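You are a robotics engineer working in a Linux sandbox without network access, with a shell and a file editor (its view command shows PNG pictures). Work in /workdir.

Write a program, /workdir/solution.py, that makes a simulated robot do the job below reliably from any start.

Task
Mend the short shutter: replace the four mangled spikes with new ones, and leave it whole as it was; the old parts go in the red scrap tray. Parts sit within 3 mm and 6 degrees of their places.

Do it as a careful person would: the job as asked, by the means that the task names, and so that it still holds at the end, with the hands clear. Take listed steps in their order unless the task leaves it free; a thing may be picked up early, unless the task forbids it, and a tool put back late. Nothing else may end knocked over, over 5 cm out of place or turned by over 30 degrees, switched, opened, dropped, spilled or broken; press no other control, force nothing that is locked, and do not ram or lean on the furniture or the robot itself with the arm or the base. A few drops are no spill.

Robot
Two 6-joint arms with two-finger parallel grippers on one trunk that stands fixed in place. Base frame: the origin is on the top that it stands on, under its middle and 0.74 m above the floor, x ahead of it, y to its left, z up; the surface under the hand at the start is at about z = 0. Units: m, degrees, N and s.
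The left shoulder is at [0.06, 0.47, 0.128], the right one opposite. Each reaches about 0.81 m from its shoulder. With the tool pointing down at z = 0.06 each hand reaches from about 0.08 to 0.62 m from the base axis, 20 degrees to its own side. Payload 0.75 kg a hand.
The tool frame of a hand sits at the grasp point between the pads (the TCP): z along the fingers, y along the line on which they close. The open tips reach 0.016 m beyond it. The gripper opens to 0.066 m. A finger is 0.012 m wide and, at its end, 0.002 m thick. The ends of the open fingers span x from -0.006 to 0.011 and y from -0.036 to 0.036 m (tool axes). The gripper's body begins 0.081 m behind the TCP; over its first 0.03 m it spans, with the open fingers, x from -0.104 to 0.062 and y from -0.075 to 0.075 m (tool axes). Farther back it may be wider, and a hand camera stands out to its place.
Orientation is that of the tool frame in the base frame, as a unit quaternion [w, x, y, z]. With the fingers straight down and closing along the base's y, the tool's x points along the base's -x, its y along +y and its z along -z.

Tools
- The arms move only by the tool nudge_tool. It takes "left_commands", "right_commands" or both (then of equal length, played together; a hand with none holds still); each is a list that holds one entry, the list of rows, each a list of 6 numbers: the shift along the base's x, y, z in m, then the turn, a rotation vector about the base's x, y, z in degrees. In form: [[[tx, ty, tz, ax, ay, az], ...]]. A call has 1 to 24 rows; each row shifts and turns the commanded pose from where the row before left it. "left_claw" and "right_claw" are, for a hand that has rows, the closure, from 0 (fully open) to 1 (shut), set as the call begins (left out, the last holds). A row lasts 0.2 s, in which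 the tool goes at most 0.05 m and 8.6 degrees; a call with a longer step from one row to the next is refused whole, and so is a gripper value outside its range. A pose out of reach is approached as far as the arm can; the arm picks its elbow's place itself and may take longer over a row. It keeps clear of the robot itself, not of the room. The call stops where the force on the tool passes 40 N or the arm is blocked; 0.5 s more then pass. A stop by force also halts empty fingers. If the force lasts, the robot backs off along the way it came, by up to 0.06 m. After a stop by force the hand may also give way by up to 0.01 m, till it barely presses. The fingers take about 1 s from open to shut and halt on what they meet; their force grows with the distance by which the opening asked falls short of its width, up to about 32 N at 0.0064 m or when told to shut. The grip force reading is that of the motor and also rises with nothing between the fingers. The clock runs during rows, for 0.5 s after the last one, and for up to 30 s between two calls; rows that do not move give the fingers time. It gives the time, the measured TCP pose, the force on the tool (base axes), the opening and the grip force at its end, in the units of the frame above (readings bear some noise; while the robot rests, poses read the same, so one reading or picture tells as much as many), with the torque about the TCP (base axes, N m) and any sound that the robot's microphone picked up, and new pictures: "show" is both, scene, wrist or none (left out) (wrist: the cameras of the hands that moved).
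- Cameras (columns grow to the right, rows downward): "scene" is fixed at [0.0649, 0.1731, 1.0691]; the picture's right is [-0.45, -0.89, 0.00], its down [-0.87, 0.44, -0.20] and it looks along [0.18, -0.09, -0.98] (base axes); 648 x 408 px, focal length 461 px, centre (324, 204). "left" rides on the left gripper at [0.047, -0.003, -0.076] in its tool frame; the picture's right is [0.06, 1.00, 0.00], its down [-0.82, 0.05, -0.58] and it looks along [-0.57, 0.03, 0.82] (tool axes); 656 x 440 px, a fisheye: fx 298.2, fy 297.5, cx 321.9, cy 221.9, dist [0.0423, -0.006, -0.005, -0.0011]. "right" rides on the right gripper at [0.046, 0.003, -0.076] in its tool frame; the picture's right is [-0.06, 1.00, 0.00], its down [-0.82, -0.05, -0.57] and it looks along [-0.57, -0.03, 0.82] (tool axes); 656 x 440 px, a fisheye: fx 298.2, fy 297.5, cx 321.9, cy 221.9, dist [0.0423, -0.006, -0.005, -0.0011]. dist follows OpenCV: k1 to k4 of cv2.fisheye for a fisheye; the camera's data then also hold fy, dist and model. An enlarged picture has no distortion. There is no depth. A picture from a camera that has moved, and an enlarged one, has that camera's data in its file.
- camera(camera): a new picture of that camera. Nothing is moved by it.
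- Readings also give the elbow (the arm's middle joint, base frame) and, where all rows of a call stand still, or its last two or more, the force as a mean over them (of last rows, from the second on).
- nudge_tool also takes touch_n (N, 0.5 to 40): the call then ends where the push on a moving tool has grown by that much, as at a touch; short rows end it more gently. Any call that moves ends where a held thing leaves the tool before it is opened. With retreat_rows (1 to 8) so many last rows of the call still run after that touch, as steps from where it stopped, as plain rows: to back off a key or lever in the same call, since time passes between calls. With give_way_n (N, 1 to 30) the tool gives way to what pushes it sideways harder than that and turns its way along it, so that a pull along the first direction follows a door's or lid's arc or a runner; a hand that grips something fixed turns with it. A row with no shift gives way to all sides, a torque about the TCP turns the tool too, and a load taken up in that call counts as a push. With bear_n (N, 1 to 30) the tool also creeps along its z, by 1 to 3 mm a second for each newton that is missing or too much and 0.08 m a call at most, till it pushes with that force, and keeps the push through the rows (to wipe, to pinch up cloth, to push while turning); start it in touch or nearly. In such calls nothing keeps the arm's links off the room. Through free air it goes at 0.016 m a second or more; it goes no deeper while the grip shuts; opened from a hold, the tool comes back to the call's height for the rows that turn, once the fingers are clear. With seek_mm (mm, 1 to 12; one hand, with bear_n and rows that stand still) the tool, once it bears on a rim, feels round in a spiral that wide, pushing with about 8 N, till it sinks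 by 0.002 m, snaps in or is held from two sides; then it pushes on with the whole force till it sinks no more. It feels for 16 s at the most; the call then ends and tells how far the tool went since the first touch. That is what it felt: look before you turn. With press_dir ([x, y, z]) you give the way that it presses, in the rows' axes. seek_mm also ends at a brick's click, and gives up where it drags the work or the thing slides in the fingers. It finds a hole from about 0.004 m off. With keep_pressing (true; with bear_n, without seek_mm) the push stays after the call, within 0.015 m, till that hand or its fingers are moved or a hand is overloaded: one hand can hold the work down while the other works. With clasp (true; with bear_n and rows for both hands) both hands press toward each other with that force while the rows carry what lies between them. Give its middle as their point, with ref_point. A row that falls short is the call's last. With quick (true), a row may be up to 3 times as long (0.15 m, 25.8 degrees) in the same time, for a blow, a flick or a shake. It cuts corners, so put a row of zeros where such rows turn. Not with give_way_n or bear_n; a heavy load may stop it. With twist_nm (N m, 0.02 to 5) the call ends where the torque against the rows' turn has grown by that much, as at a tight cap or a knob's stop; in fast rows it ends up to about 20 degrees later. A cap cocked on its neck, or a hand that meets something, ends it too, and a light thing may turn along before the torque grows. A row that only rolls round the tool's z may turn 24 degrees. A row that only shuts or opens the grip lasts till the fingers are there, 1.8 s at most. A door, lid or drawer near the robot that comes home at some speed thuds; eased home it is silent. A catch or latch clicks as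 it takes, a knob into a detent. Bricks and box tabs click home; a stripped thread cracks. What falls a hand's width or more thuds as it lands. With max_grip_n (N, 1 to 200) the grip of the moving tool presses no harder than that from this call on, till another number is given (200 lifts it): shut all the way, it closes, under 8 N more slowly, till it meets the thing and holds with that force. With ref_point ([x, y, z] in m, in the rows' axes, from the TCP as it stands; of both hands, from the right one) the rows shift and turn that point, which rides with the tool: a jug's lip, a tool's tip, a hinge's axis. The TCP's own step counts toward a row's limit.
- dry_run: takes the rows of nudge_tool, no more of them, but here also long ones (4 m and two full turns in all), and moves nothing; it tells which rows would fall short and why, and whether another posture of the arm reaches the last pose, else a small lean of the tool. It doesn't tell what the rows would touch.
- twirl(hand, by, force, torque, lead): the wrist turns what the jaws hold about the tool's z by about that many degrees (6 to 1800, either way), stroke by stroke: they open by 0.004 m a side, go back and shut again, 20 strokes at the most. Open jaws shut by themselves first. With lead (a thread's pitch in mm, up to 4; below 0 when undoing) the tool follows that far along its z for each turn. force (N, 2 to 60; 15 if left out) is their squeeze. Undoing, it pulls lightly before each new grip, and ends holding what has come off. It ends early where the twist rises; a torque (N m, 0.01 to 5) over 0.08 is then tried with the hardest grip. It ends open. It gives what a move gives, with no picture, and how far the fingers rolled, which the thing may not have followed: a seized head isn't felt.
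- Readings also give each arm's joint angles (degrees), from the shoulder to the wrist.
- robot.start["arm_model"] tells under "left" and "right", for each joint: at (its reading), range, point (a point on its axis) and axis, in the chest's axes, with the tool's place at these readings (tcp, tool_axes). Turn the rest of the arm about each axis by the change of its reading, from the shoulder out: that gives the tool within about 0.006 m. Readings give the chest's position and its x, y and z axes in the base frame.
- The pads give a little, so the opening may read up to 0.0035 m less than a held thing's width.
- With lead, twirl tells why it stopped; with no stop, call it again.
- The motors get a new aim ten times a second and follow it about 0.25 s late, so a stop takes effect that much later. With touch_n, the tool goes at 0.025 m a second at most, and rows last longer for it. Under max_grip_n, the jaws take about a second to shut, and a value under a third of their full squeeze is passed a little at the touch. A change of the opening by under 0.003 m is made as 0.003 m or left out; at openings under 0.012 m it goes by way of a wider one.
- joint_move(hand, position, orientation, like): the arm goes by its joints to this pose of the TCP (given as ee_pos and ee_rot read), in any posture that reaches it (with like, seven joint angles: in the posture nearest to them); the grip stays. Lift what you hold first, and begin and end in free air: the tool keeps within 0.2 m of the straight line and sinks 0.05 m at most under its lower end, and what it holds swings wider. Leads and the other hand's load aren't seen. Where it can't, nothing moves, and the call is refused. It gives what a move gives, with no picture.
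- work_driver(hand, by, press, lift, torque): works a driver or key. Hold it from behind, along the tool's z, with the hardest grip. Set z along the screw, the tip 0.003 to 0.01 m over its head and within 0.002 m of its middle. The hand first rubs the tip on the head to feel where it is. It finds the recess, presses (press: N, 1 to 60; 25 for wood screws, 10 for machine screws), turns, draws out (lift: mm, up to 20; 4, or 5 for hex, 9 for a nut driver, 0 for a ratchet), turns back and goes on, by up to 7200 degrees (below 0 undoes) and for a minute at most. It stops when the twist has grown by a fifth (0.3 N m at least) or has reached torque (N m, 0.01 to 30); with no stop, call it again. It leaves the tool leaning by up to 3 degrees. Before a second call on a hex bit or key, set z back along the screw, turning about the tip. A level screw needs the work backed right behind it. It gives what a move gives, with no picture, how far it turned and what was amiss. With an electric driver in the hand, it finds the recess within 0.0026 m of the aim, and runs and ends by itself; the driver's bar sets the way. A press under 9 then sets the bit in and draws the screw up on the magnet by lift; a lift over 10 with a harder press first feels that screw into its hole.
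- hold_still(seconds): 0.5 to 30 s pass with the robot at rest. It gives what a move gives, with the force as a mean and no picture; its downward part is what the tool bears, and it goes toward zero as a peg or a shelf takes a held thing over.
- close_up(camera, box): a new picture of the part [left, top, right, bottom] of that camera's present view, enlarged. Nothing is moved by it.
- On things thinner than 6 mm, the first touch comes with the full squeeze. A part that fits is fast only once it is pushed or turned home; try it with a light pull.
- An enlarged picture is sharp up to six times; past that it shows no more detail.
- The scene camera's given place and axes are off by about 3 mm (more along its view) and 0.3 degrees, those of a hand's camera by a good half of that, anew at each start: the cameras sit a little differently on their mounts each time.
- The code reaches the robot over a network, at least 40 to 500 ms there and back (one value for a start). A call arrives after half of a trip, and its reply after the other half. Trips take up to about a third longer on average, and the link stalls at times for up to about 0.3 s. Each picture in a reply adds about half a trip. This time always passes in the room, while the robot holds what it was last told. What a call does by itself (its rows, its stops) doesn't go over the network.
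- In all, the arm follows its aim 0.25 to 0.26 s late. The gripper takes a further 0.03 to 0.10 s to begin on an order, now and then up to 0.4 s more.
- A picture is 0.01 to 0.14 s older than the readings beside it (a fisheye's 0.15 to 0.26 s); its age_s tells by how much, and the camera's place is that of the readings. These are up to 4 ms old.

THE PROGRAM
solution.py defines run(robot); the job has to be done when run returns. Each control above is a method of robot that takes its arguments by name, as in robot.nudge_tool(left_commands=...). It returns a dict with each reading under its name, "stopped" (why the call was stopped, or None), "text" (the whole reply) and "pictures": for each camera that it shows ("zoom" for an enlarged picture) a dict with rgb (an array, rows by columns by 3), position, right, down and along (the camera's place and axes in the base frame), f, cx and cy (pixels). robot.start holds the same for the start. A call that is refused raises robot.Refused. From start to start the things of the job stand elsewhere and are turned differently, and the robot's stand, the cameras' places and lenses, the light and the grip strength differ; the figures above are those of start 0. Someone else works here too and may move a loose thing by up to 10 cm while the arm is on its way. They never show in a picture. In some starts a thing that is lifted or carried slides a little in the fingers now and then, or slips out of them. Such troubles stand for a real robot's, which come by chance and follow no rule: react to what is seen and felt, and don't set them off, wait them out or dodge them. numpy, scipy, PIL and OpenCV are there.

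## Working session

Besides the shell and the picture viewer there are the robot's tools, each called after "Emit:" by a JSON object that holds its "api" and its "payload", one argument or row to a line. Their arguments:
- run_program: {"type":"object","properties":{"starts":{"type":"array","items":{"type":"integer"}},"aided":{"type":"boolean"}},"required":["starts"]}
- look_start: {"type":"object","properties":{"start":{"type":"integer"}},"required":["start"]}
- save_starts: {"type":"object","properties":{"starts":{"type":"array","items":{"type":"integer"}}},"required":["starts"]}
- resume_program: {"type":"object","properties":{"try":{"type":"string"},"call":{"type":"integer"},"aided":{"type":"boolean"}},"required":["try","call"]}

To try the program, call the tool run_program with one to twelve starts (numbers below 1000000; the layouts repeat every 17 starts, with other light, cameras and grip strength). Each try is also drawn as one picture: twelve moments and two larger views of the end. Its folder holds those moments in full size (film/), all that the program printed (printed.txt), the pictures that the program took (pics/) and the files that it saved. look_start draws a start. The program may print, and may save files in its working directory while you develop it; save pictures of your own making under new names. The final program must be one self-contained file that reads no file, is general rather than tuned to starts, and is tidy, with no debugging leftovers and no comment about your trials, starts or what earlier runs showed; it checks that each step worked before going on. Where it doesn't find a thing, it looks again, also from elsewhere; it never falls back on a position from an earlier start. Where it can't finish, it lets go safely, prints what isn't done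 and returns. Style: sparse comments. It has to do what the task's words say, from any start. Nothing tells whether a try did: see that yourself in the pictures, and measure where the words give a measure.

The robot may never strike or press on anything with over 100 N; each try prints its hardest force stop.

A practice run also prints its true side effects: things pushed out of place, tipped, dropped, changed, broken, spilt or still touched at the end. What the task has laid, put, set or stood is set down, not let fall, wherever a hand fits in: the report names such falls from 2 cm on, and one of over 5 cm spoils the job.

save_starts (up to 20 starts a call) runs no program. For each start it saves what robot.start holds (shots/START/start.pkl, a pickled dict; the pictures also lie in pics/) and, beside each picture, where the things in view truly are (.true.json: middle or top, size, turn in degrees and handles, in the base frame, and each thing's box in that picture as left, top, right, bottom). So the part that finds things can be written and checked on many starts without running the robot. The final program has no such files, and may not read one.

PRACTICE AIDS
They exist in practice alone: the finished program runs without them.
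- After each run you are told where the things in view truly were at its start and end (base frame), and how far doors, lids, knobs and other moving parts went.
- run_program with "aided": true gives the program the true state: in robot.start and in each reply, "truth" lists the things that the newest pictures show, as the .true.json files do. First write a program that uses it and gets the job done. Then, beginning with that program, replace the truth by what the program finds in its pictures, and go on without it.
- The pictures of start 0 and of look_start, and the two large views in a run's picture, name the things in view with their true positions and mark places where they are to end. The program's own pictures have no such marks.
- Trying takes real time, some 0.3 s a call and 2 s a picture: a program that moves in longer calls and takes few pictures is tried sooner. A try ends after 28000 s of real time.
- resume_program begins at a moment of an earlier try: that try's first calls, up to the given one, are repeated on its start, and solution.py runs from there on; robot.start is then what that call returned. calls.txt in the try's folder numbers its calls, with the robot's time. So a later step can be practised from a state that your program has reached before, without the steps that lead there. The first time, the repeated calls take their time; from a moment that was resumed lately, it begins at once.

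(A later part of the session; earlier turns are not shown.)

View /workdir/pics/m0.png

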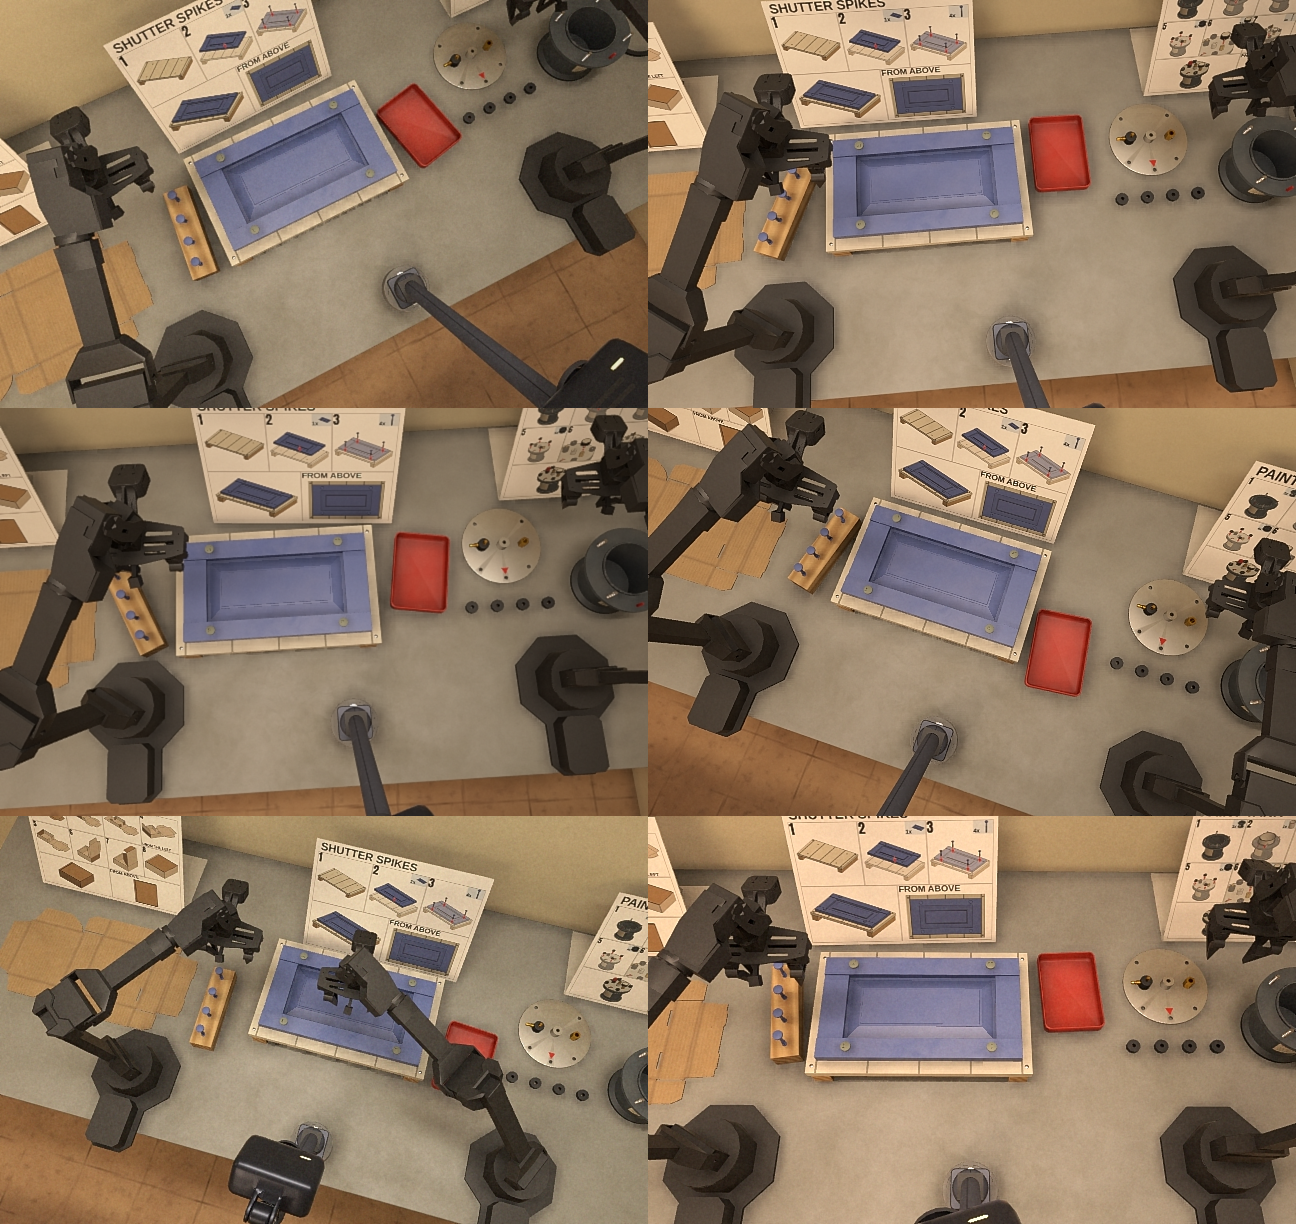

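View /workdir/pics/m1.png

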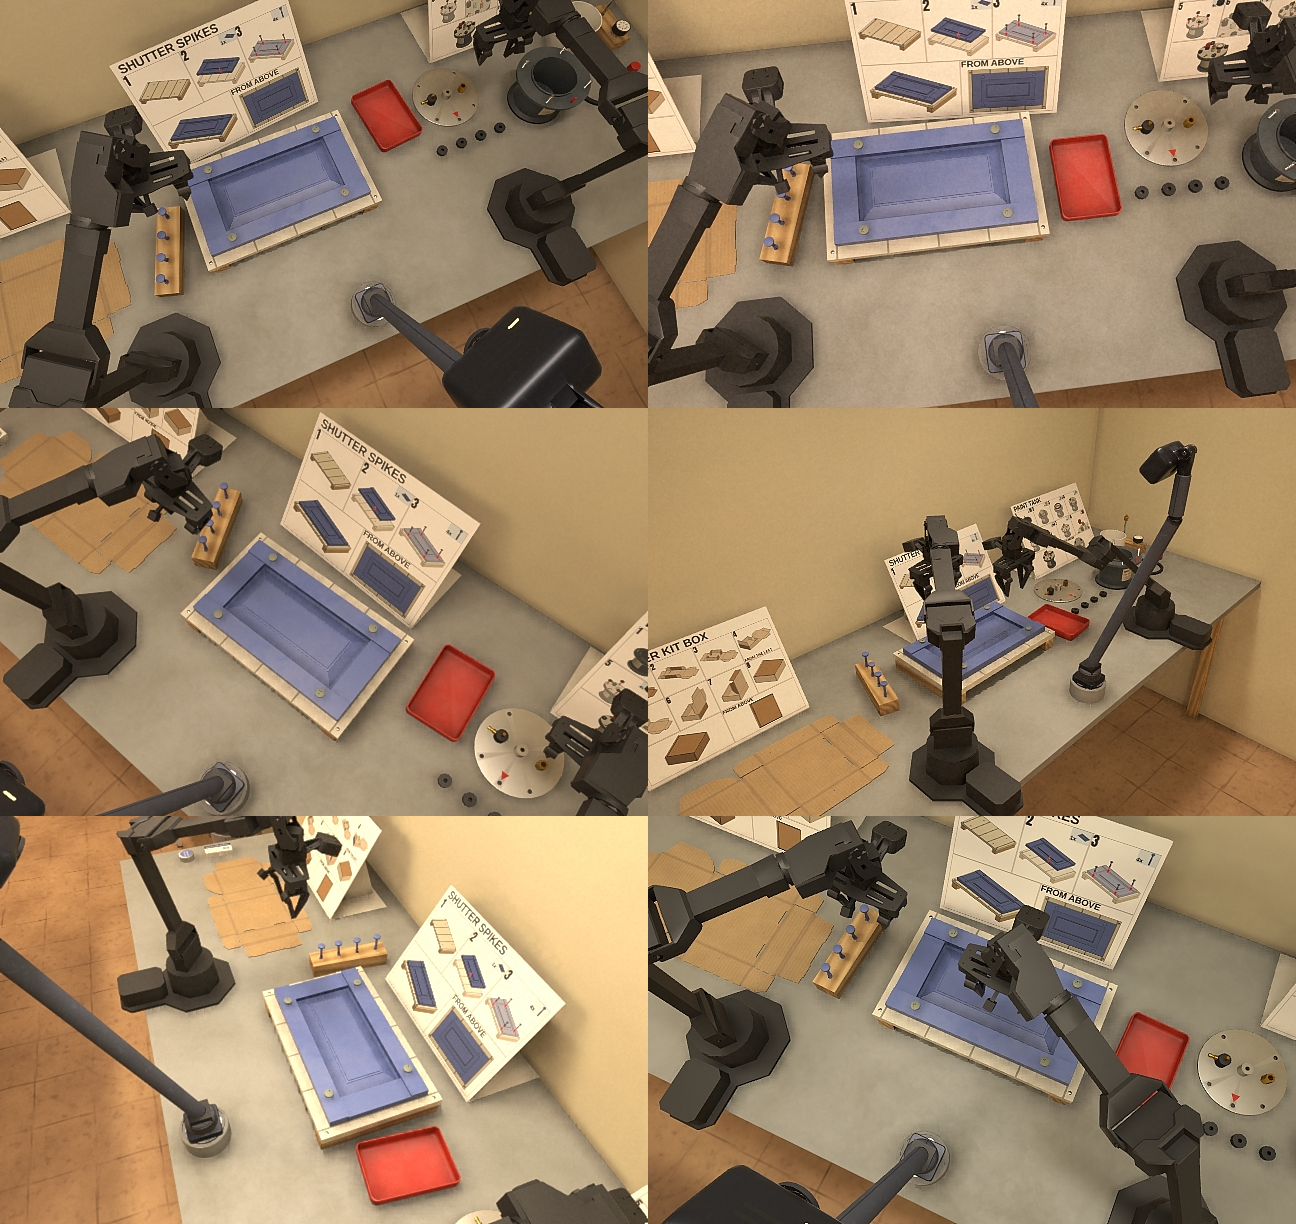

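View /workdir/pics/m2.png

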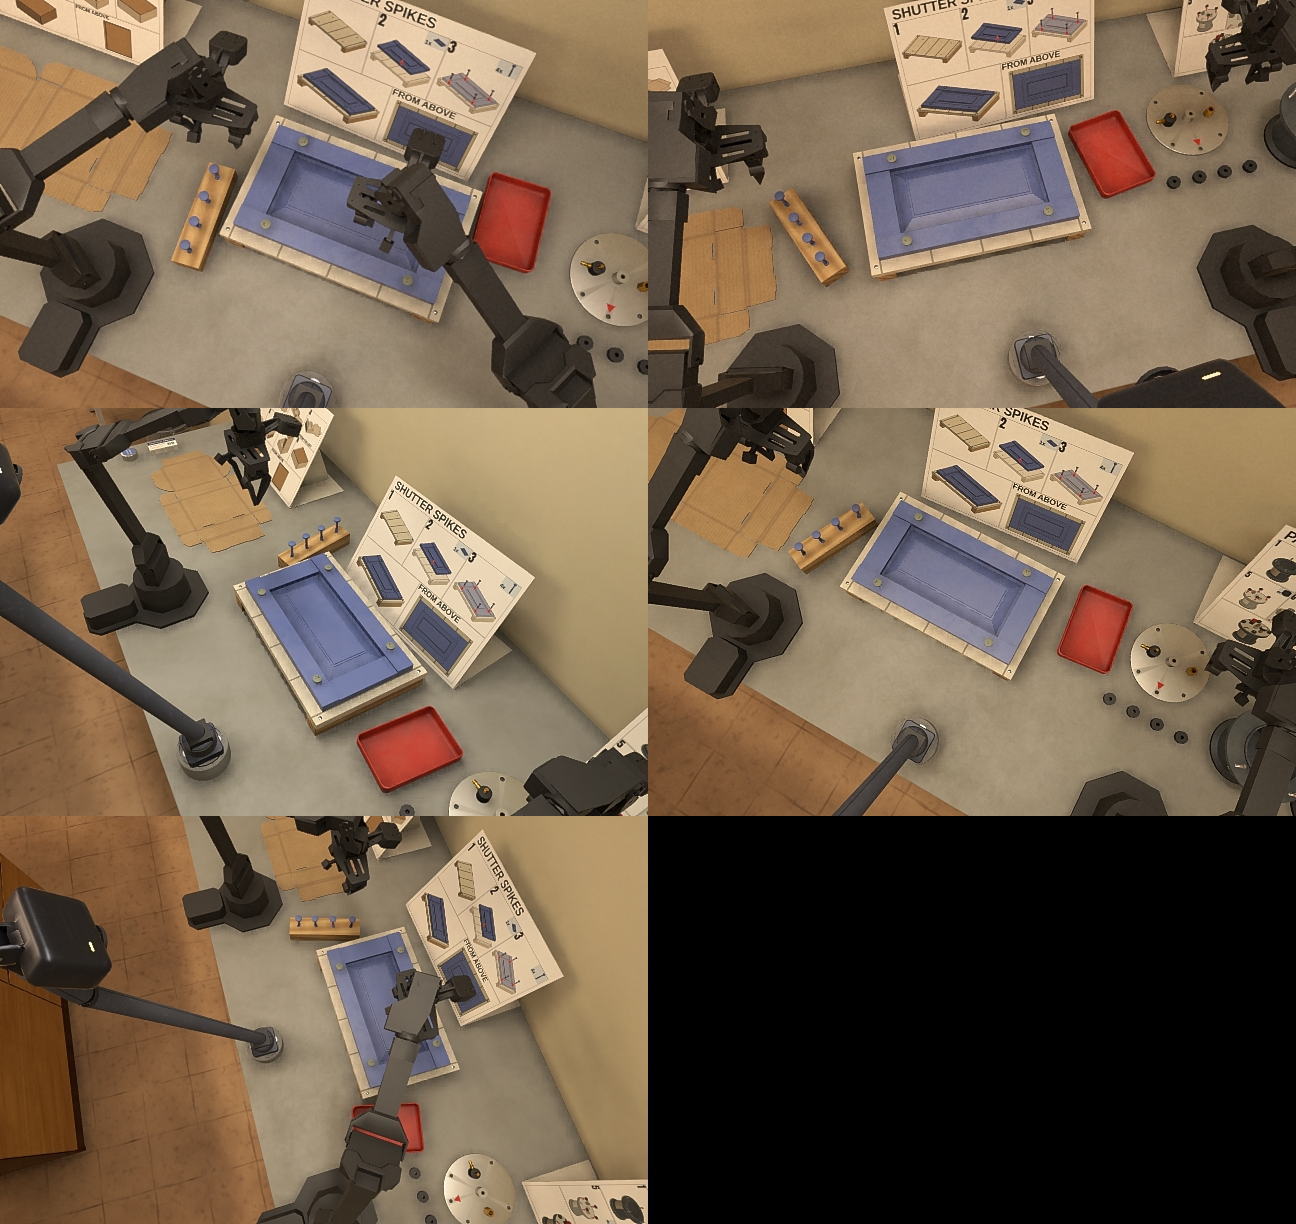

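```bash
cd /workdir; python3 -c "
import json,pickle,numpy as np
for s in range(17):
    d=pickle.load(open(f'shots/{s}/start.pkl','rb'))
    T={}
    for c in ['scene','left','right']:
        for t in json.load(open(f'shots/{s}/pics/000_{c}.true.json'))['things']:
            T[(t['name'],tuple(t.get('centre',t.get('top'))))]=t
    print(s,'L',d['left_ee_pos'],d['left_ee_rot'],'R',d['right_ee_pos'],d['right_ee_rot'],'cam',d['pictures']['scene']['position'],d['pictures']['scene']['f'], 'sh',d['arm_model']['left']['point'][1],d['arm_model']['right']['point'][1], d['chest position'])
    for n in ['short shutter','spike tray','mangled spike','blue spike']:
        print('    ',n,[(k[1],t['yaw'],t.get('tilt')) for k,t in T.items() if k[0]==n], set(tuple(t['size']) for k,t in T.items() if k[0]==n))
    print('    ',set(k[0] for k in T))
"
```

```text
0 L [0.3603, 0.391, 0.3118] [-0.004, 0.0, 1.0, 0.0] R [0.396, -0.4701, 0.2048] [-0.004, 0.001, 1.0, -0.001] cam [0.0649 0.1731 1.0691] 460.9 sh [0.06, 0.47, 0.0] [0.06, -0.47, 0.0] [0.0001, -0.0001, 0.1281]
     short shutter [((0.348, 0.1, 0.067), -90.0, 0)] {(0.4, 0.22, 0.021)}
     spike tray [((0.325, -0.214, 0.004), -78.0, None)] {(0.119, 0.174)}
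     mangled spike [((0.258, 0.24, 0.046), -90.0, 0), ((0.438, 0.24, 0.046), -90.0, 0), ((0.258, -0.04, 0.046), -90.0, 0), ((0.438, -0.04, 0.046), -90.0, 0)] {(0.019, 0.019, 0.082)}
     blue spike [((0.252, 0.382, 0.045), -94.0, 2), ((0.301, 0.378, 0.045), -94.0, 2), ((0.353, 0.374, 0.045), -94.0, 2), ((0.407, 0.37, 0.045), -94.0, 2)] {(0.019, 0.019, 0.082)}
     {'spike tray', 'paint tank', 'mangled spike', 'tank cover', 'blue spike', 'thumb nut', 'short shutter'}
1 L [0.2603, 0.3273, 0.3616] [-0.004, 0.001, 1.0, 0.003] R [0.3957, -0.4694, 0.2043] [-0.005, 0.001, 1.0, 0.0] cam [-0.0335  0.0788  1.1144] 509.2 sh [0.06, 0.47, 0.0] [0.06, -0.47, 0.0] [-0.0003, -0.0001, 0.1279]
     short shutter [((0.348, 0.15, 0.067), -90.0, 0)] {(0.4, 0.22, 0.021)}
     spike tray [((0.41, -0.157, 0.004), -91.0, None)] {(0.119, 0.174)}
     mangled spike [((0.258, 0.29, 0.046), -90.0, 0), ((0.438, 0.29, 0.046), -90.0, 0), ((0.258, 0.01, 0.046), -90.0, 0), ((0.438, 0.01, 0.046), -90.0, 0)] {(0.019, 0.019, 0.082)}
     blue spike [((0.248, 0.493, 0.045), -112.0, 2), ((0.294, 0.475, 0.045), -112.0, 2), ((0.343, 0.456, 0.045), -112.0, 2), ((0.393, 0.436, 0.045), -112.0, 2)] {(0.019, 0.019, 0.082)}
     {'spike tray', 'paint tank', 'mangled spike', 'tank cover', 'blue spike', 'thumb nut', 'short shutter'}
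2 L [0.2706, 0.3198, 0.3514] [-0.003, 0.0, 1.0, 0.003] R [0.3956, -0.4698, 0.2043] [-0.006, -0.002, 1.0, -0.001] cam [0.0037 0.0617 1.1303] 506.4 sh [0.06, 0.47, 0.0] [0.06, -0.47, 0.0] [-0.0, 0.0001, 0.1278]
     short shutter [((0.298, 0.15, 0.067), -90.0, 0)] {(0.4, 0.22, 0.021)}
     spike tray [((0.326, -0.176, 0.004), -99.0, None)] {(0.119, 0.174)}
     mangled spike [((0.208, 0.29, 0.046), -90.0, 0), ((0.388, 0.29, 0.046), -90.0, 0), ((0.208, 0.01, 0.046), -90.0, 0), ((0.388, 0.01, 0.046), -90.0, 0)] {(0.019, 0.019, 0.082)}
     blue spike [((0.208, 0.439, 0.045), -65.0, 2), ((0.253, 0.459, 0.045), -65.0, 2), ((0.3, 0.481, 0.045), -65.0, 2), ((0.349, 0.504, 0.045), -65.0, 2)] {(0.019, 0.019, 0.082)}
     {'leaflet', 'spike tray', 'paint tank', 'mangled spike', 'tank cover', 'blue spike', 'thumb nut', 'short shutter'}
3 L [0.3067, 0.3195, 0.3277] [-0.003, 0.0, 1.0, 0.003] R [0.3958, -0.4696, 0.2045] [-0.004, 0.001, 1.0, 0.0] cam [ 0.0411 -0.0716  1.0915] 479.0 sh [0.06, 0.47, 0.0] [0.06, -0.47, 0.0] [0.0001, -0.0002, 0.128]
     short shutter [((0.348, 0.1, 0.067), -90.0, 0)] {(0.4, 0.22, 0.021)}
     spike tray [((0.269, -0.203, 0.004), -84.0, None)] {(0.119, 0.174)}
     mangled spike [((0.258, 0.24, 0.046), -90.0, 0), ((0.438, 0.24, 0.046), -90.0, 0), ((0.258, -0.04, 0.046), -90.0, 0), ((0.438, -0.04, 0.046), -90.0, 0)] {(0.019, 0.019, 0.082)}
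     blue spike [((0.257, 0.407, 0.045), -103.0, 2), ((0.306, 0.396, 0.045), -103.0, 2), ((0.356, 0.384, 0.045), -103.0, 2), ((0.409, 0.371, 0.045), -103.0, 2)] {(0.019, 0.019, 0.082)}
     {'spike tray', 'paint tank', 'mangled spike', 'tank cover', 'blue spike', 'thumb nut', 'short shutter'}
4 L [0.3237, 0.2661, 0.2574] [-0.003, -0.001, 1.0, 0.003] R [0.2897, -0.0129, 0.2311] [-0.003, -0.001, 1.0, -0.007] cam [-0.1402 -0.0659  1.3751] 560.5 sh [0.06, 0.47, 0.0] [0.06, -0.47, 0.0] [-0.0, 0.0001, 0.1281]
     short shutter [((0.348, 0.0, 0.067), -90.0, 0)] {(0.4, 0.22, 0.021)}
     spike tray [((0.296, -0.314, 0.004), -94.0, None)] {(0.119, 0.174)}
     mangled spike [((0.258, 0.14, 0.046), -90.0, 0), ((0.438, 0.14, 0.046), -90.0, 0), ((0.258, -0.14, 0.046), -90.0, 0), ((0.438, -0.14, 0.046), -90.0, 0)] {(0.019, 0.019, 0.082)}
     blue spike [((0.187, 0.33, 0.045), -88.0, 2), ((0.236, 0.331, 0.045), -88.0, 2), ((0.288, 0.333, 0.045), -88.0, 2), ((0.343, 0.334, 0.045), -88.0, 2)] {(0.019, 0.019, 0.082)}
     {'flat brown box front wall', 'leaflet', 'spike tray', 'flat brown box inner wall', 'mangled spike', 'blue spike', 'drilled block', 'flat brown box wall top', 'flat brown box right front ear', 'short shutter'}
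5 L [0.3156, 0.3199, 0.2568] [-0.003, 0.0, 1.0, 0.003] R [0.3958, -0.47, 0.2044] [-0.005, -0.003, 1.0, -0.001] cam [-0.0998  0.0024  1.0357] 529.4 sh [0.06, 0.47, 0.0] [0.06, -0.47, 0.0] [-0.0, 0.0001, 0.128]
     short shutter [((0.348, 0.1, 0.067), -90.0, 0)] {(0.4, 0.22, 0.021)}
     spike tray [((0.412, -0.212, 0.004), -87.0, None)] {(0.119, 0.174)}
     mangled spike [((0.258, 0.24, 0.046), -90.0, 0), ((0.438, 0.24, 0.046), -90.0, 0), ((0.258, -0.04, 0.046), -90.0, 0), ((0.438, -0.04, 0.046), -90.0, 0)] {(0.019, 0.019, 0.082)}
     blue spike [((0.28, 0.373, 0.045), -82.0, 2), ((0.329, 0.38, 0.045), -82.0, 2), ((0.38, 0.387, 0.045), -82.0, 2), ((0.434, 0.394, 0.045), -82.0, 2)] {(0.019, 0.019, 0.082)}
     {'spike tray', 'paint tank', 'mangled spike', 'tank cover', 'blue spike', 'drilled block', 'thumb nut', 'short shutter'}
6 L [0.2899, 0.302, 0.3383] [-0.003, 0.001, 1.0, 0.003] R [0.3957, -0.4703, 0.2044] [-0.005, -0.002, 1.0, -0.001] cam [-0.0402  0.144   1.0449] 432.4 sh [0.06, 0.47, 0.0] [0.06, -0.47, 0.0] [0.0, -0.0001, 0.1281]
     short shutter [((0.348, 0.1, 0.067), -90.0, 0)] {(0.4, 0.22, 0.021)}
     spike tray [((0.437, -0.243, 0.004), -85.0, None)] {(0.119, 0.174)}
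     mangled spike [((0.258, 0.24, 0.046), -90.0, 0), ((0.438, 0.24, 0.046), -90.0, 0), ((0.258, -0.04, 0.046), -90.0, 0), ((0.438, -0.04, 0.046), -90.0, 0)] {(0.019, 0.019, 0.082)}
     blue spike [((0.23, 0.418, 0.045), -107.0, 2), ((0.277, 0.403, 0.045), -107.0, 2), ((0.327, 0.388, 0.045), -107.0, 2), ((0.379, 0.372, 0.045), -107.0, 2)] {(0.019, 0.019, 0.082)}
     {'spike tray', 'paint tank', 'mangled spike', 'tank cover', 'blue spike', 'thumb nut', 'short shutter'}
7 L [0.2921, 0.2998, 0.3213] [-0.004, 0.0, 1.0, 0.003] R [0.3959, -0.4698, 0.205] [-0.004, -0.002, 1.0, -0.001] cam [-0.0305  0.0629  1.0939] 539.7 sh [0.06, 0.47, 0.0] [0.06, -0.47, 0.0] [-0.0, 0.0002, 0.1281]
     short shutter [((0.348, 0.1, 0.067), -90.0, 0)] {(0.4, 0.22, 0.021)}
     spike tray [((0.336, -0.221, 0.004), -90.0, None)] {(0.119, 0.174)}
     mangled spike [((0.258, 0.24, 0.046), -90.0, 0), ((0.438, 0.24, 0.046), -90.0, 0), ((0.258, -0.04, 0.046), -90.0, 0), ((0.438, -0.04, 0.046), -90.0, 0)] {(0.019, 0.019, 0.082)}
     blue spike [((0.256, 0.423, 0.045), -105.0, 2), ((0.304, 0.411, 0.045), -105.0, 2), ((0.354, 0.398, 0.045), -105.0, 2), ((0.407, 0.384, 0.045), -105.0, 2)] {(0.019, 0.019, 0.082)}
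     {'spike tray', 'paint tank', 'mangled spike', 'tank cover', 'blue spike', 'thumb nut', 'short shutter'}
8 L [0.3162, 0.333, 0.2843] [-0.003, 0.001, 1.0, 0.002] R [0.3959, -0.4707, 0.2046] [-0.005, 0.001, 1.0, -0.002] cam [ 0.0405 -0.2322  1.1164] 528.4 sh [0.06, 0.47, 0.0] [0.06, -0.47, 0.0] [0.0, -0.0, 0.1281]
     short shutter [((0.348, 0.1, 0.067), -90.0, 0)] {(0.4, 0.22, 0.021)}
     spike tray [((0.448, -0.245, 0.004), -86.0, None)] {(0.119, 0.174)}
     mangled spike [((0.258, 0.24, 0.046), -90.0, 0), ((0.438, 0.24, 0.046), -90.0, 0), ((0.258, -0.04, 0.046), -90.0, 0), ((0.438, -0.04, 0.046), -90.0, 0)] {(0.019, 0.019, 0.082)}
     blue spike [((0.373, 0.398, 0.045), -65.0, 2), ((0.418, 0.419, 0.045), -65.0, 2), ((0.465, 0.44, 0.045), -65.0, 2), ((0.515, 0.463, 0.045), -65.0, 2)] {(0.019, 0.019, 0.082)}
     {'spike tray', 'paint tank', 'mangled spike', 'tank cover', 'blue spike', 'thumb nut', 'short shutter'}
9 L [0.2922, 0.3001, 0.3173] [-0.003, -0.001, 1.0, 0.003] R [0.2901, -0.0021, 0.2311] [-0.004, -0.001, 1.0, -0.007] cam [-0.6666  1.1265  1.0239] 560.5 sh [0.06, 0.47, 0.0] [0.06, -0.47, 0.0] [-0.0001, 0.0001, 0.1279]
     short shutter [((0.348, 0.1, 0.067), -90.0, 0)] {(0.4, 0.22, 0.021)}
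     spike tray [((0.281, -0.229, 0.004), -84.0, None)] {(0.119, 0.174)}
     mangled spike [((0.258, 0.24, 0.046), -90.0, 0), ((0.438, 0.24, 0.046), -90.0, 0), ((0.258, -0.04, 0.046), -90.0, 0), ((0.438, -0.04, 0.046), -90.0, 0)] {(0.019, 0.019, 0.082)}
     blue spike [((0.353, 0.448, 0.045), -107.0, 2), ((0.401, 0.433, 0.045), -107.0, 2), ((0.451, 0.418, 0.045), -107.0, 2), ((0.503, 0.403, 0.045), -107.0, 2)] {(0.019, 0.019, 0.082)}
     {'leaflet', 'spike tray', 'flat brown box inner wall', 'mangled spike', 'blue spike', 'drilled block', 'flat brown box wall top', 'red scrap tray', 'thumb nut', 'short shutter'}
10 L [0.295, 0.297, 0.3208] [-0.003, 0.0, 1.0, 0.003] R [0.3961, -0.4705, 0.2045] [-0.005, 0.0, 1.0, -0.001] cam [ 0.0625 -0.5667  0.9485] 496.0 sh [0.06, 0.47, 0.0] [0.06, -0.47, 0.0] [0.0001, 0.0, 0.1281]
     short shutter [((0.348, 0.1, 0.067), -90.0, 0)] {(0.4, 0.22, 0.021)}
     spike tray [((0.36, -0.208, 0.004), -97.0, None)] {(0.119, 0.174)}
     mangled spike [((0.258, 0.24, 0.046), -90.0, 0), ((0.438, 0.24, 0.046), -90.0, 0), ((0.258, -0.04, 0.046), -90.0, 0), ((0.438, -0.04, 0.046), -90.0, 0)] {(0.019, 0.019, 0.082)}
     blue spike [((0.401, 0.404, 0.045), -96.0, 2), ((0.451, 0.398, 0.045), -96.0, 2), ((0.502, 0.393, 0.045), -96.0, 2), ((0.556, 0.387, 0.045), -96.0, 2)] {(0.019, 0.019, 0.082)}
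     {'spike tray', 'paint tank', 'mangled spike', 'tank cover', 'blue spike', 'thumb nut', 'short shutter'}
11 L [0.3353, 0.2513, 0.2342] [-0.003, -0.001, 1.0, 0.003] R [0.2887, -0.03, 0.2318] [-0.004, -0.001, 1.0, -0.006] cam [-0.0276 -0.1117  1.0451] 511.5 sh [0.06, 0.47, 0.0] [0.06, -0.47, 0.0] [0.0, -0.0002, 0.1281]
     short shutter [((0.348, 0.0, 0.067), -90.0, 0)] {(0.4, 0.22, 0.021)}
     spike tray [((0.366, -0.333, 0.004), -93.0, None)] {(0.119, 0.174)}
     mangled spike [((0.258, 0.14, 0.046), -90.0, 0), ((0.438, 0.14, 0.046), -90.0, 0), ((0.258, -0.14, 0.046), -90.0, 0), ((0.438, -0.14, 0.046), -90.0, 0)] {(0.019, 0.019, 0.082)}
     blue spike [((0.256, 0.347, 0.045), -92.0, 2), ((0.306, 0.345, 0.045), -92.0, 2), ((0.358, 0.343, 0.045), -92.0, 2), ((0.412, 0.341, 0.045), -92.0, 2)] {(0.019, 0.019, 0.082)}
     {'flat brown box front wall', 'leaflet', 'spike tray', 'flat brown box inner wall', 'mangled spike', 'blue spike', 'drilled block', 'flat brown box wall top', 'flat brown box right front ear', 'short shutter'}
12 L [0.3342, 0.2912, 0.2543] [-0.004, 0.0, 1.0, 0.003] R [0.2882, -0.0332, 0.2688] [-0.004, -0.001, 1.0, -0.006] cam [ 0.0438 -0.0147  1.0907] 560.5 sh [0.06, 0.47, 0.0] [0.06, -0.47, 0.0] [0.0, -0.0001, 0.128]
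     short shutter [((0.348, 0.05, 0.067), -90.0, 0)] {(0.4, 0.22, 0.021)}
     spike tray [((0.46, -0.245, 0.004), -87.0, None)] {(0.119, 0.174)}
     mangled spike [((0.258, 0.19, 0.046), -90.0, 0), ((0.438, 0.19, 0.046), -90.0, 0), ((0.258, -0.09, 0.046), -90.0, 0), ((0.438, -0.09, 0.046), -90.0, 0)] {(0.019, 0.019, 0.082)}
     blue spike [((0.165, 0.312, 0.045), -85.0, 2), ((0.214, 0.317, 0.045), -85.0, 2), ((0.266, 0.322, 0.045), -85.0, 2), ((0.32, 0.327, 0.045), -85.0, 2)] {(0.019, 0.019, 0.082)}
     {'flat brown box front wall', 'spike tray', 'flat brown box inner wall', 'mangled spike', 'blue spike', 'drilled block', 'flat brown box wall top', 'red scrap tray', 'flat brown box right front ear', 'short shutter'}
13 L [0.3379, 0.4204, 0.3006] [-0.004, 0.001, 1.0, 0.002] R [0.3962, -0.4696, 0.2047] [-0.004, -0.002, 1.0, 0.0] cam [-0.076   0.1329  1.0442] 527.9 sh [0.06, 0.47, 0.0] [0.06, -0.47, 0.0] [-0.0, -0.0, 0.1279]
     short shutter [((0.348, 0.05, 0.067), -90.0, 0)] {(0.4, 0.22, 0.021)}
     spike tray [((0.382, -0.274, 0.004), -80.0, None)] {(0.119, 0.174)}
     mangled spike [((0.258, 0.19, 0.046), -90.0, 0), ((0.438, 0.19, 0.046), -90.0, 0), ((0.258, -0.09, 0.046), -90.0, 0), ((0.438, -0.09, 0.046), -90.0, 0)] {(0.019, 0.019, 0.082)}
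     blue spike [((0.262, 0.356, 0.045), -65.0, 2), ((0.307, 0.376, 0.045), -65.0, 2), ((0.354, 0.398, 0.045), -65.0, 2), ((0.404, 0.421, 0.045), -65.0, 2)] {(0.019, 0.019, 0.082)}
     {'spike tray', 'paint tank', 'mangled spike', 'tank cover', 'blue spike', 'thumb nut', 'short shutter'}
14 L [0.2728, 0.3178, 0.3536] [-0.002, 0.0, 1.0, 0.002] R [0.3959, -0.4696, 0.2051] [-0.005, 0.0, 1.0, 0.001] cam [-0.0215 -0.5291  0.9719] 515.2 sh [0.06, 0.47, 0.0] [0.06, -0.47, 0.0] [0.0001, -0.0001, 0.128]
     short shutter [((0.348, 0.15, 0.067), -90.0, 0)] {(0.4, 0.22, 0.021)}
     spike tray [((0.364, -0.181, 0.004), -95.0, None)] {(0.119, 0.174)}
     mangled spike [((0.258, 0.29, 0.046), -90.0, 0), ((0.438, 0.29, 0.046), -90.0, 0), ((0.258, 0.01, 0.046), -90.0, 0), ((0.438, 0.01, 0.046), -90.0, 0)] {(0.019, 0.019, 0.082)}
     blue spike [((0.397, 0.415, 0.045), -78.0, 2), ((0.446, 0.425, 0.045), -78.0, 2), ((0.497, 0.435, 0.045), -78.0, 2), ((0.55, 0.446, 0.045), -78.0, 2)] {(0.019, 0.019, 0.082)}
     {'spike tray', 'paint tank', 'mangled spike', 'tank cover', 'blue spike', 'thumb nut', 'short shutter'}
15 L [0.3236, 0.4075, 0.3507] [-0.003, 0.0, 1.0, 0.001] R [0.3961, -0.4703, 0.2046] [-0.004, -0.002, 1.0, -0.002] cam [ 0.0826 -0.0878  1.0994] 478.3 sh [0.06, 0.47, 0.0] [0.06, -0.47, 0.0] [0.0, 0.0, 0.1278]
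     short shutter [((0.348, 0.1, 0.067), -90.0, 0)] {(0.4, 0.22, 0.021)}
     spike tray [((0.416, -0.238, 0.004), -84.0, None)] {(0.119, 0.174)}
     mangled spike [((0.258, 0.24, 0.046), -90.0, 0), ((0.438, 0.24, 0.046), -90.0, 0), ((0.258, -0.04, 0.046), -90.0, 0), ((0.438, -0.04, 0.046), -90.0, 0)] {(0.019, 0.019, 0.082)}
     blue spike [((0.243, 0.442, 0.045), -114.0, 2), ((0.289, 0.422, 0.045), -114.0, 2), ((0.336, 0.401, 0.045), -114.0, 2), ((0.386, 0.378, 0.045), -114.0, 2)] {(0.019, 0.019, 0.082)}
     {'spike tray', 'paint tank', 'mangled spike', 'tank cover', 'blue spike', 'thumb nut', 'short shutter'}
16 L [0.3093, 0.2822, 0.2642] [-0.004, 0.0, 1.0, 0.003] R [0.3432, -0.0868, 0.2318] [-0.004, -0.002, 1.0, -0.005] cam [ 0.1007 -0.244   1.0358] 371.8 sh [0.06, 0.47, 0.0] [0.06, -0.47, 0.0] [-0.0001, -0.0001, 0.1279]
     short shutter [((0.348, 0.0, 0.067), -90.0, 0)] {(0.4, 0.22, 0.021)}
     spike tray [((0.254, -0.31, 0.004), -104.0, None)] {(0.119, 0.174)}
     mangled spike [((0.258, 0.14, 0.046), -90.0, 0), ((0.438, 0.14, 0.046), -90.0, 0), ((0.258, -0.14, 0.046), -90.0, 0), ((0.438, -0.14, 0.046), -90.0, 0)] {(0.019, 0.019, 0.082)}
     blue spike [((0.188, 0.319, 0.045), -108.0, 2), ((0.235, 0.304, 0.045), -108.0, 2), ((0.285, 0.289, 0.045), -108.0, 2), ((0.337, 0.272, 0.045), -108.0, 2)] {(0.019, 0.019, 0.082)}
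     {'flat brown box front wall', 'spike tray', 'flat brown box inner wall', 'mangled spike', 'blue spike', 'drilled block', 'flat brown box wall top', 'red scrap tray', 'flat brown box right front ear', 'short shutter'}
```

Emit:
{"api": "look_start", "payload": {
  "start": 10
}}

```text
time_s: 0.0
left_ee_pos: [0.295, 0.297, 0.3208]
left_ee_rot: [-0.003, 0.0, 1.0, 0.003]
left_wrist_force: [-0.1, 0.6, 1.2]
left_torque: [0.02, -0.04, 0.05]
left_finger_gap: 0.066
left_finger_force: 0.0
left_joint angles: [36.3, -10.0, 0.0, 83.3, 0.0, 107.3, 36.2]
left_elbow: [0.0651, 0.4658, 0.434]
right_ee_pos: [0.3961, -0.4705, 0.2045]
right_ee_rot: [-0.005, 0.0, 1.0, -0.001]
right_wrist_force: [0.8, -0.3, -0.5]
right_torque: [-0.05, 0.06, -0.01]
right_finger_gap: 0.066
right_finger_force: 0.1
right_joint angles: [0.0, -3.8, 0.0, 99.0, -0.1, 85.5, 0.0]
right_elbow: [0.0989, -0.4699, 0.4309]
chest position: [0.0001, 0.0, 0.1281]
chest axes: [[1.0, 0.0, 0.0], [0.0, 1.0, 0.0], [0.0, 0.0, 1.0]]
pictures: runs/002_start10/pics/000_scene.png, runs/002_start10/pics/000_right.png, runs/002_start10/pics/000_left.png
```

View /workdir/runs/002_start10/pics/000_scene.png

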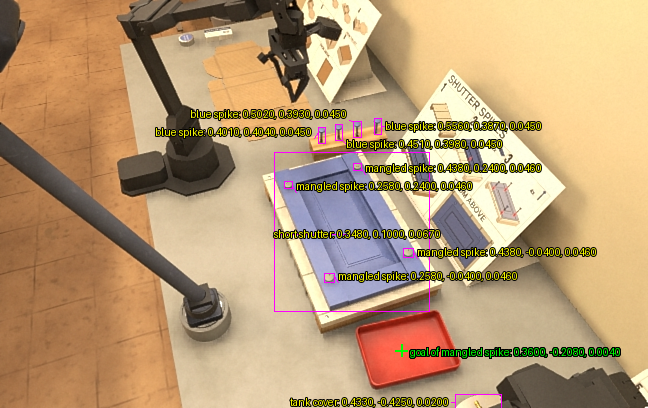

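```bash
cd /workdir; python3 -c "
import json
for s in [4,9,12,16,2]:
    print(s)
    for c in ['scene','left','right']:
        for t in json.load(open(f'shots/{s}/pics/000_{c}.true.json'))['things']:
            if t['name'] in ('red scrap tray','spike tray','drilled block','leaflet'): print('  ',c,t)
"
python3 -c "
from PIL import Image
W=Image.new('RGB',(656*2,440*3))
for i,(s,c) in enumerate([(4,'left'),(4,'right'),(11,'left'),(11,'right'),(16,'left'),(16,'right')]):
    W.paste(Image.open(f'shots/{s}/pics/000_{c}.png'),((i%2)*656,(i//2)*440))
W.save(f'pics/m3.png')
"
```

```text
4
   scene {'name': 'spike tray', 'top': [0.296, -0.314, 0.004], 'size': [0.119, 0.174], 'yaw': -94.0}
   scene {'name': 'drilled block', 'centre': [0.264, 0.332, 0.02], 'size': [0.056, 0.21, 0.04], 'yaw': -88.0, 'tilt': 0, 'foot_top_z': [0.0, 0.04], 'box': [189, 151, 237, 236]}
   scene {'name': 'leaflet', 'centre': [0.602, -0.045, 0.133], 'size': [0.42, 0.193, 0.265], 'yaw': -90.0, 'tilt': 0, 'foot_top_z': [0.0, 0.265], 'box': [303, 22, 494, 166]}
   left {'name': 'spike tray', 'top': [0.296, -0.314, 0.004], 'size': [0.119, 0.174], 'yaw': -94.0}
   left {'name': 'drilled block', 'centre': [0.264, 0.332, 0.02], 'size': [0.056, 0.21, 0.04], 'yaw': -88.0, 'tilt': 0, 'foot_top_z': [0.0, 0.04], 'box': [347, -73, 481, 147]}
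   left {'name': 'leaflet', 'centre': [0.602, -0.045, 0.133], 'size': [0.42, 0.193, 0.265], 'yaw': -90.0, 'tilt': 0, 'foot_top_z': [0.0, 0.265], 'box': [54, 225, 261, 458]}
   right {'name': 'spike tray', 'top': [0.296, -0.314, 0.004], 'size': [0.119, 0.174], 'yaw': -94.0}
   right {'name': 'drilled block', 'centre': [0.264, 0.332, 0.02], 'size': [0.056, 0.21, 0.04], 'yaw': -88.0, 'tilt': 0, 'foot_top_z': [0.0, 0.04], 'box': [515, -33, 670, 192]}
   right {'name': 'leaflet', 'centre': [0.602, -0.045, 0.133], 'size': [0.42, 0.193, 0.265], 'yaw': -90.0, 'tilt': 0, 'foot_top_z': [0.0, 0.265], 'box': [108, 261, 507, 465]}
9
   scene {'name': 'spike tray', 'top': [0.281, -0.229, 0.004], 'size': [0.119, 0.174], 'yaw': -84.0}
   scene {'name': 'red scrap tray', 'centre': [0.281, -0.229, 0.014], 'size': [0.125, 0.18, 0.028], 'yaw': -84.0, 'tilt': 0, 'foot_top_z': [0.0, 0.028], 'box': [380, 196, 442, 233]}
   scene {'name': 'leaflet', 'centre': [0.607, -0.01, 0.133], 'size': [0.42, 0.193, 0.265], 'yaw': -88.0, 'tilt': 0, 'foot_top_z': [0.0, 0.265], 'box': [235, 116, 358, 236]}
   scene {'name': 'drilled block', 'centre': [0.427, 0.425, 0.02], 'size': [0.056, 0.21, 0.04], 'yaw': -107.0, 'tilt': 0, 'foot_top_z': [0.0, 0.04], 'box': [207, 251, 252, 309]}
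   left {'name': 'spike tray', 'top': [0.281, -0.229, 0.004], 'size': [0.119, 0.174], 'yaw': -84.0}
   left {'name': 'red scrap tray', 'centre': [0.281, -0.229, 0.014], 'size': [0.125, 0.18, 0.028], 'yaw': -84.0, 'tilt': 0, 'foot_top_z': [0.0, 0.028], 'box': [-23, 4, 81, 158]}
   left {'name': 'leaflet', 'centre': [0.607, -0.01, 0.133], 'size': [0.42, 0.193, 0.265], 'yaw': -88.0, 'tilt': 0, 'foot_top_z': [0.0, 0.265], 'box': [34, 197, 270, 411]}
   left {'name': 'drilled block', 'centre': [0.427, 0.425, 0.02], 'size': [0.056, 0.21, 0.04], 'yaw': -107.0, 'tilt': 0, 'foot_top_z': [0.0, 0.04], 'box': [358, 93, 472, 239]}
   right {'name': 'spike tray', 'top': [0.281, -0.229, 0.004], 'size': [0.119, 0.174], 'yaw': -84.0}
   right {'name': 'red scrap tray', 'centre': [0.281, -0.229, 0.014], 'size': [0.125, 0.18, 0.028], 'yaw': -84.0, 'tilt': 0, 'foot_top_z': [0.0, 0.028], 'box': [28, -18, 210, 186]}
   right {'name': 'leaflet', 'centre': [0.607, -0.01, 0.133], 'size': [0.42, 0.193, 0.265], 'yaw': -88.0, 'tilt': 0, 'foot_top_z': [0.0, 0.265], 'box': [129, 249, 523, 463]}
   right {'name': 'drilled block', 'centre': [0.427, 0.425, 0.02], 'size': [0.056, 0.21, 0.04], 'yaw': -107.0, 'tilt': 0, 'foot_top_z': [0.0, 0.04], 'box': [578, 126, 656, 208]}
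12
   scene {'name': 'spike tray', 'top': [0.46, -0.245, 0.004], 'size': [0.119, 0.174], 'yaw': -87.0}
   scene {'name': 'drilled block', 'centre': [0.241, 0.32, 0.02], 'size': [0.056, 0.21, 0.04], 'yaw': -85.0, 'tilt': 0, 'foot_top_z': [0.0, 0.04], 'box': [171, 162, 238, 272]}
   scene {'name': 'red scrap tray', 'centre': [0.46, -0.245, 0.014], 'size': [0.125, 0.18, 0.028], 'yaw': -87.0, 'tilt': 0, 'foot_top_z': [0.0, 0.028], 'box': [472, 172, 551, 274]}
   left {'name': 'spike tray', 'top': [0.46, -0.245, 0.004], 'size': [0.119, 0.174], 'yaw': -87.0}
   left {'name': 'drilled block', 'centre': [0.241, 0.32, 0.02], 'size': [0.056, 0.21, 0.04], 'yaw': -85.0, 'tilt': 0, 'foot_top_z': [0.0, 0.04], 'box': [334, -95, 435, 120]}
   left {'name': 'red scrap tray', 'centre': [0.46, -0.245, 0.014], 'size': [0.125, 0.18, 0.028], 'yaw': -87.0, 'tilt': 0, 'foot_top_z': [0.0, 0.028], 'box': [-15, 129, 32, 205]}
   right {'name': 'spike tray', 'top': [0.46, -0.245, 0.004], 'size': [0.119, 0.174], 'yaw': -87.0}
   right {'name': 'drilled block', 'centre': [0.241, 0.32, 0.02], 'size': [0.056, 0.21, 0.04], 'yaw': -85.0, 'tilt': 0, 'foot_top_z': [0.0, 0.04], 'box': [515, -56, 668, 169]}
   right {'name': 'red scrap tray', 'centre': [0.46, -0.245, 0.014], 'size': [0.125, 0.18, 0.028], 'yaw': -87.0, 'tilt': 0, 'foot_top_z': [0.0, 0.028], 'box': [125, 152, 240, 270]}
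16
   scene {'name': 'spike tray', 'top': [0.254, -0.31, 0.004], 'size': [0.119, 0.174], 'yaw': -104.0}
   scene {'name': 'drilled block', 'centre': [0.261, 0.296, 0.02], 'size': [0.056, 0.21, 0.04], 'yaw': -108.0, 'tilt': 0, 'foot_top_z': [0.0, 0.04], 'box': [289, 101, 360, 125]}
   scene {'name': 'red scrap tray', 'centre': [0.254, -0.31, 0.014], 'size': [0.125, 0.18, 0.028], 'yaw': -104.0, 'tilt': 0, 'foot_top_z': [0.0, 0.028], 'box': [352, 287, 424, 337]}
   left {'name': 'spike tray', 'top': [0.254, -0.31, 0.004], 'size': [0.119, 0.174], 'yaw': -104.0}
   left {'name': 'drilled block', 'centre': [0.261, 0.296, 0.02], 'size': [0.056, 0.21, 0.04], 'yaw': -108.0, 'tilt': 0, 'foot_top_z': [0.0, 0.04], 'box': [264, -79, 427, 135]}
   left {'name': 'red scrap tray', 'centre': [0.254, -0.31, 0.014], 'size': [0.125, 0.18, 0.028], 'yaw': -104.0, 'tilt': 0, 'foot_top_z': [0.0, 0.028]}
   right {'name': 'spike tray', 'top': [0.254, -0.31, 0.004], 'size': [0.119, 0.174], 'yaw': -104.0}
   right {'name': 'drilled block', 'centre': [0.261, 0.296, 0.02], 'size': [0.056, 0.21, 0.04], 'yaw': -108.0, 'tilt': 0, 'foot_top_z': [0.0, 0.04], 'box': [587, 3, 662, 128]}
   right {'name': 'red scrap tray', 'centre': [0.254, -0.31, 0.014], 'size': [0.125, 0.18, 0.028], 'yaw': -104.0, 'tilt': 0, 'foot_top_z': [0.0, 0.028], 'box': [9, -90, 215, 140]}
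2
   scene {'name': 'spike tray', 'top': [0.326, -0.176, 0.004], 'size': [0.119, 0.174], 'yaw': -99.0}
   scene {'name': 'leaflet', 'centre': [0.592, -0.595, 0.133], 'size': [0.42, 0.193, 0.265], 'yaw': -90.0, 'tilt': 0, 'foot_top_z': [0.0, 0.265], 'box': [488, 0, 648, 92]}
   left {'name': 'spike tray', 'top': [0.326, -0.176, 0.004], 'size': [0.119, 0.174], 'yaw': -99.0}
   left {'name': 'leaflet', 'centre': [0.592, -0.595, 0.133], 'size': [0.42, 0.193, 0.265], 'yaw': -90.0, 'tilt': 0, 'foot_top_z': [0.0, 0.265], 'box': [-27, 197, 46, 236]}
   right {'name': 'spike tray', 'top': [0.326, -0.176, 0.004], 'size': [0.119, 0.174], 'yaw': -99.0}
   right {'name': 'leaflet', 'centre': [0.592, -0.595, 0.133], 'size': [0.42, 0.193, 0.265], 'yaw': -90.0, 'tilt': 0, 'foot_top_z': [0.0, 0.265], 'box': [54, 176, 476, 481]}
```

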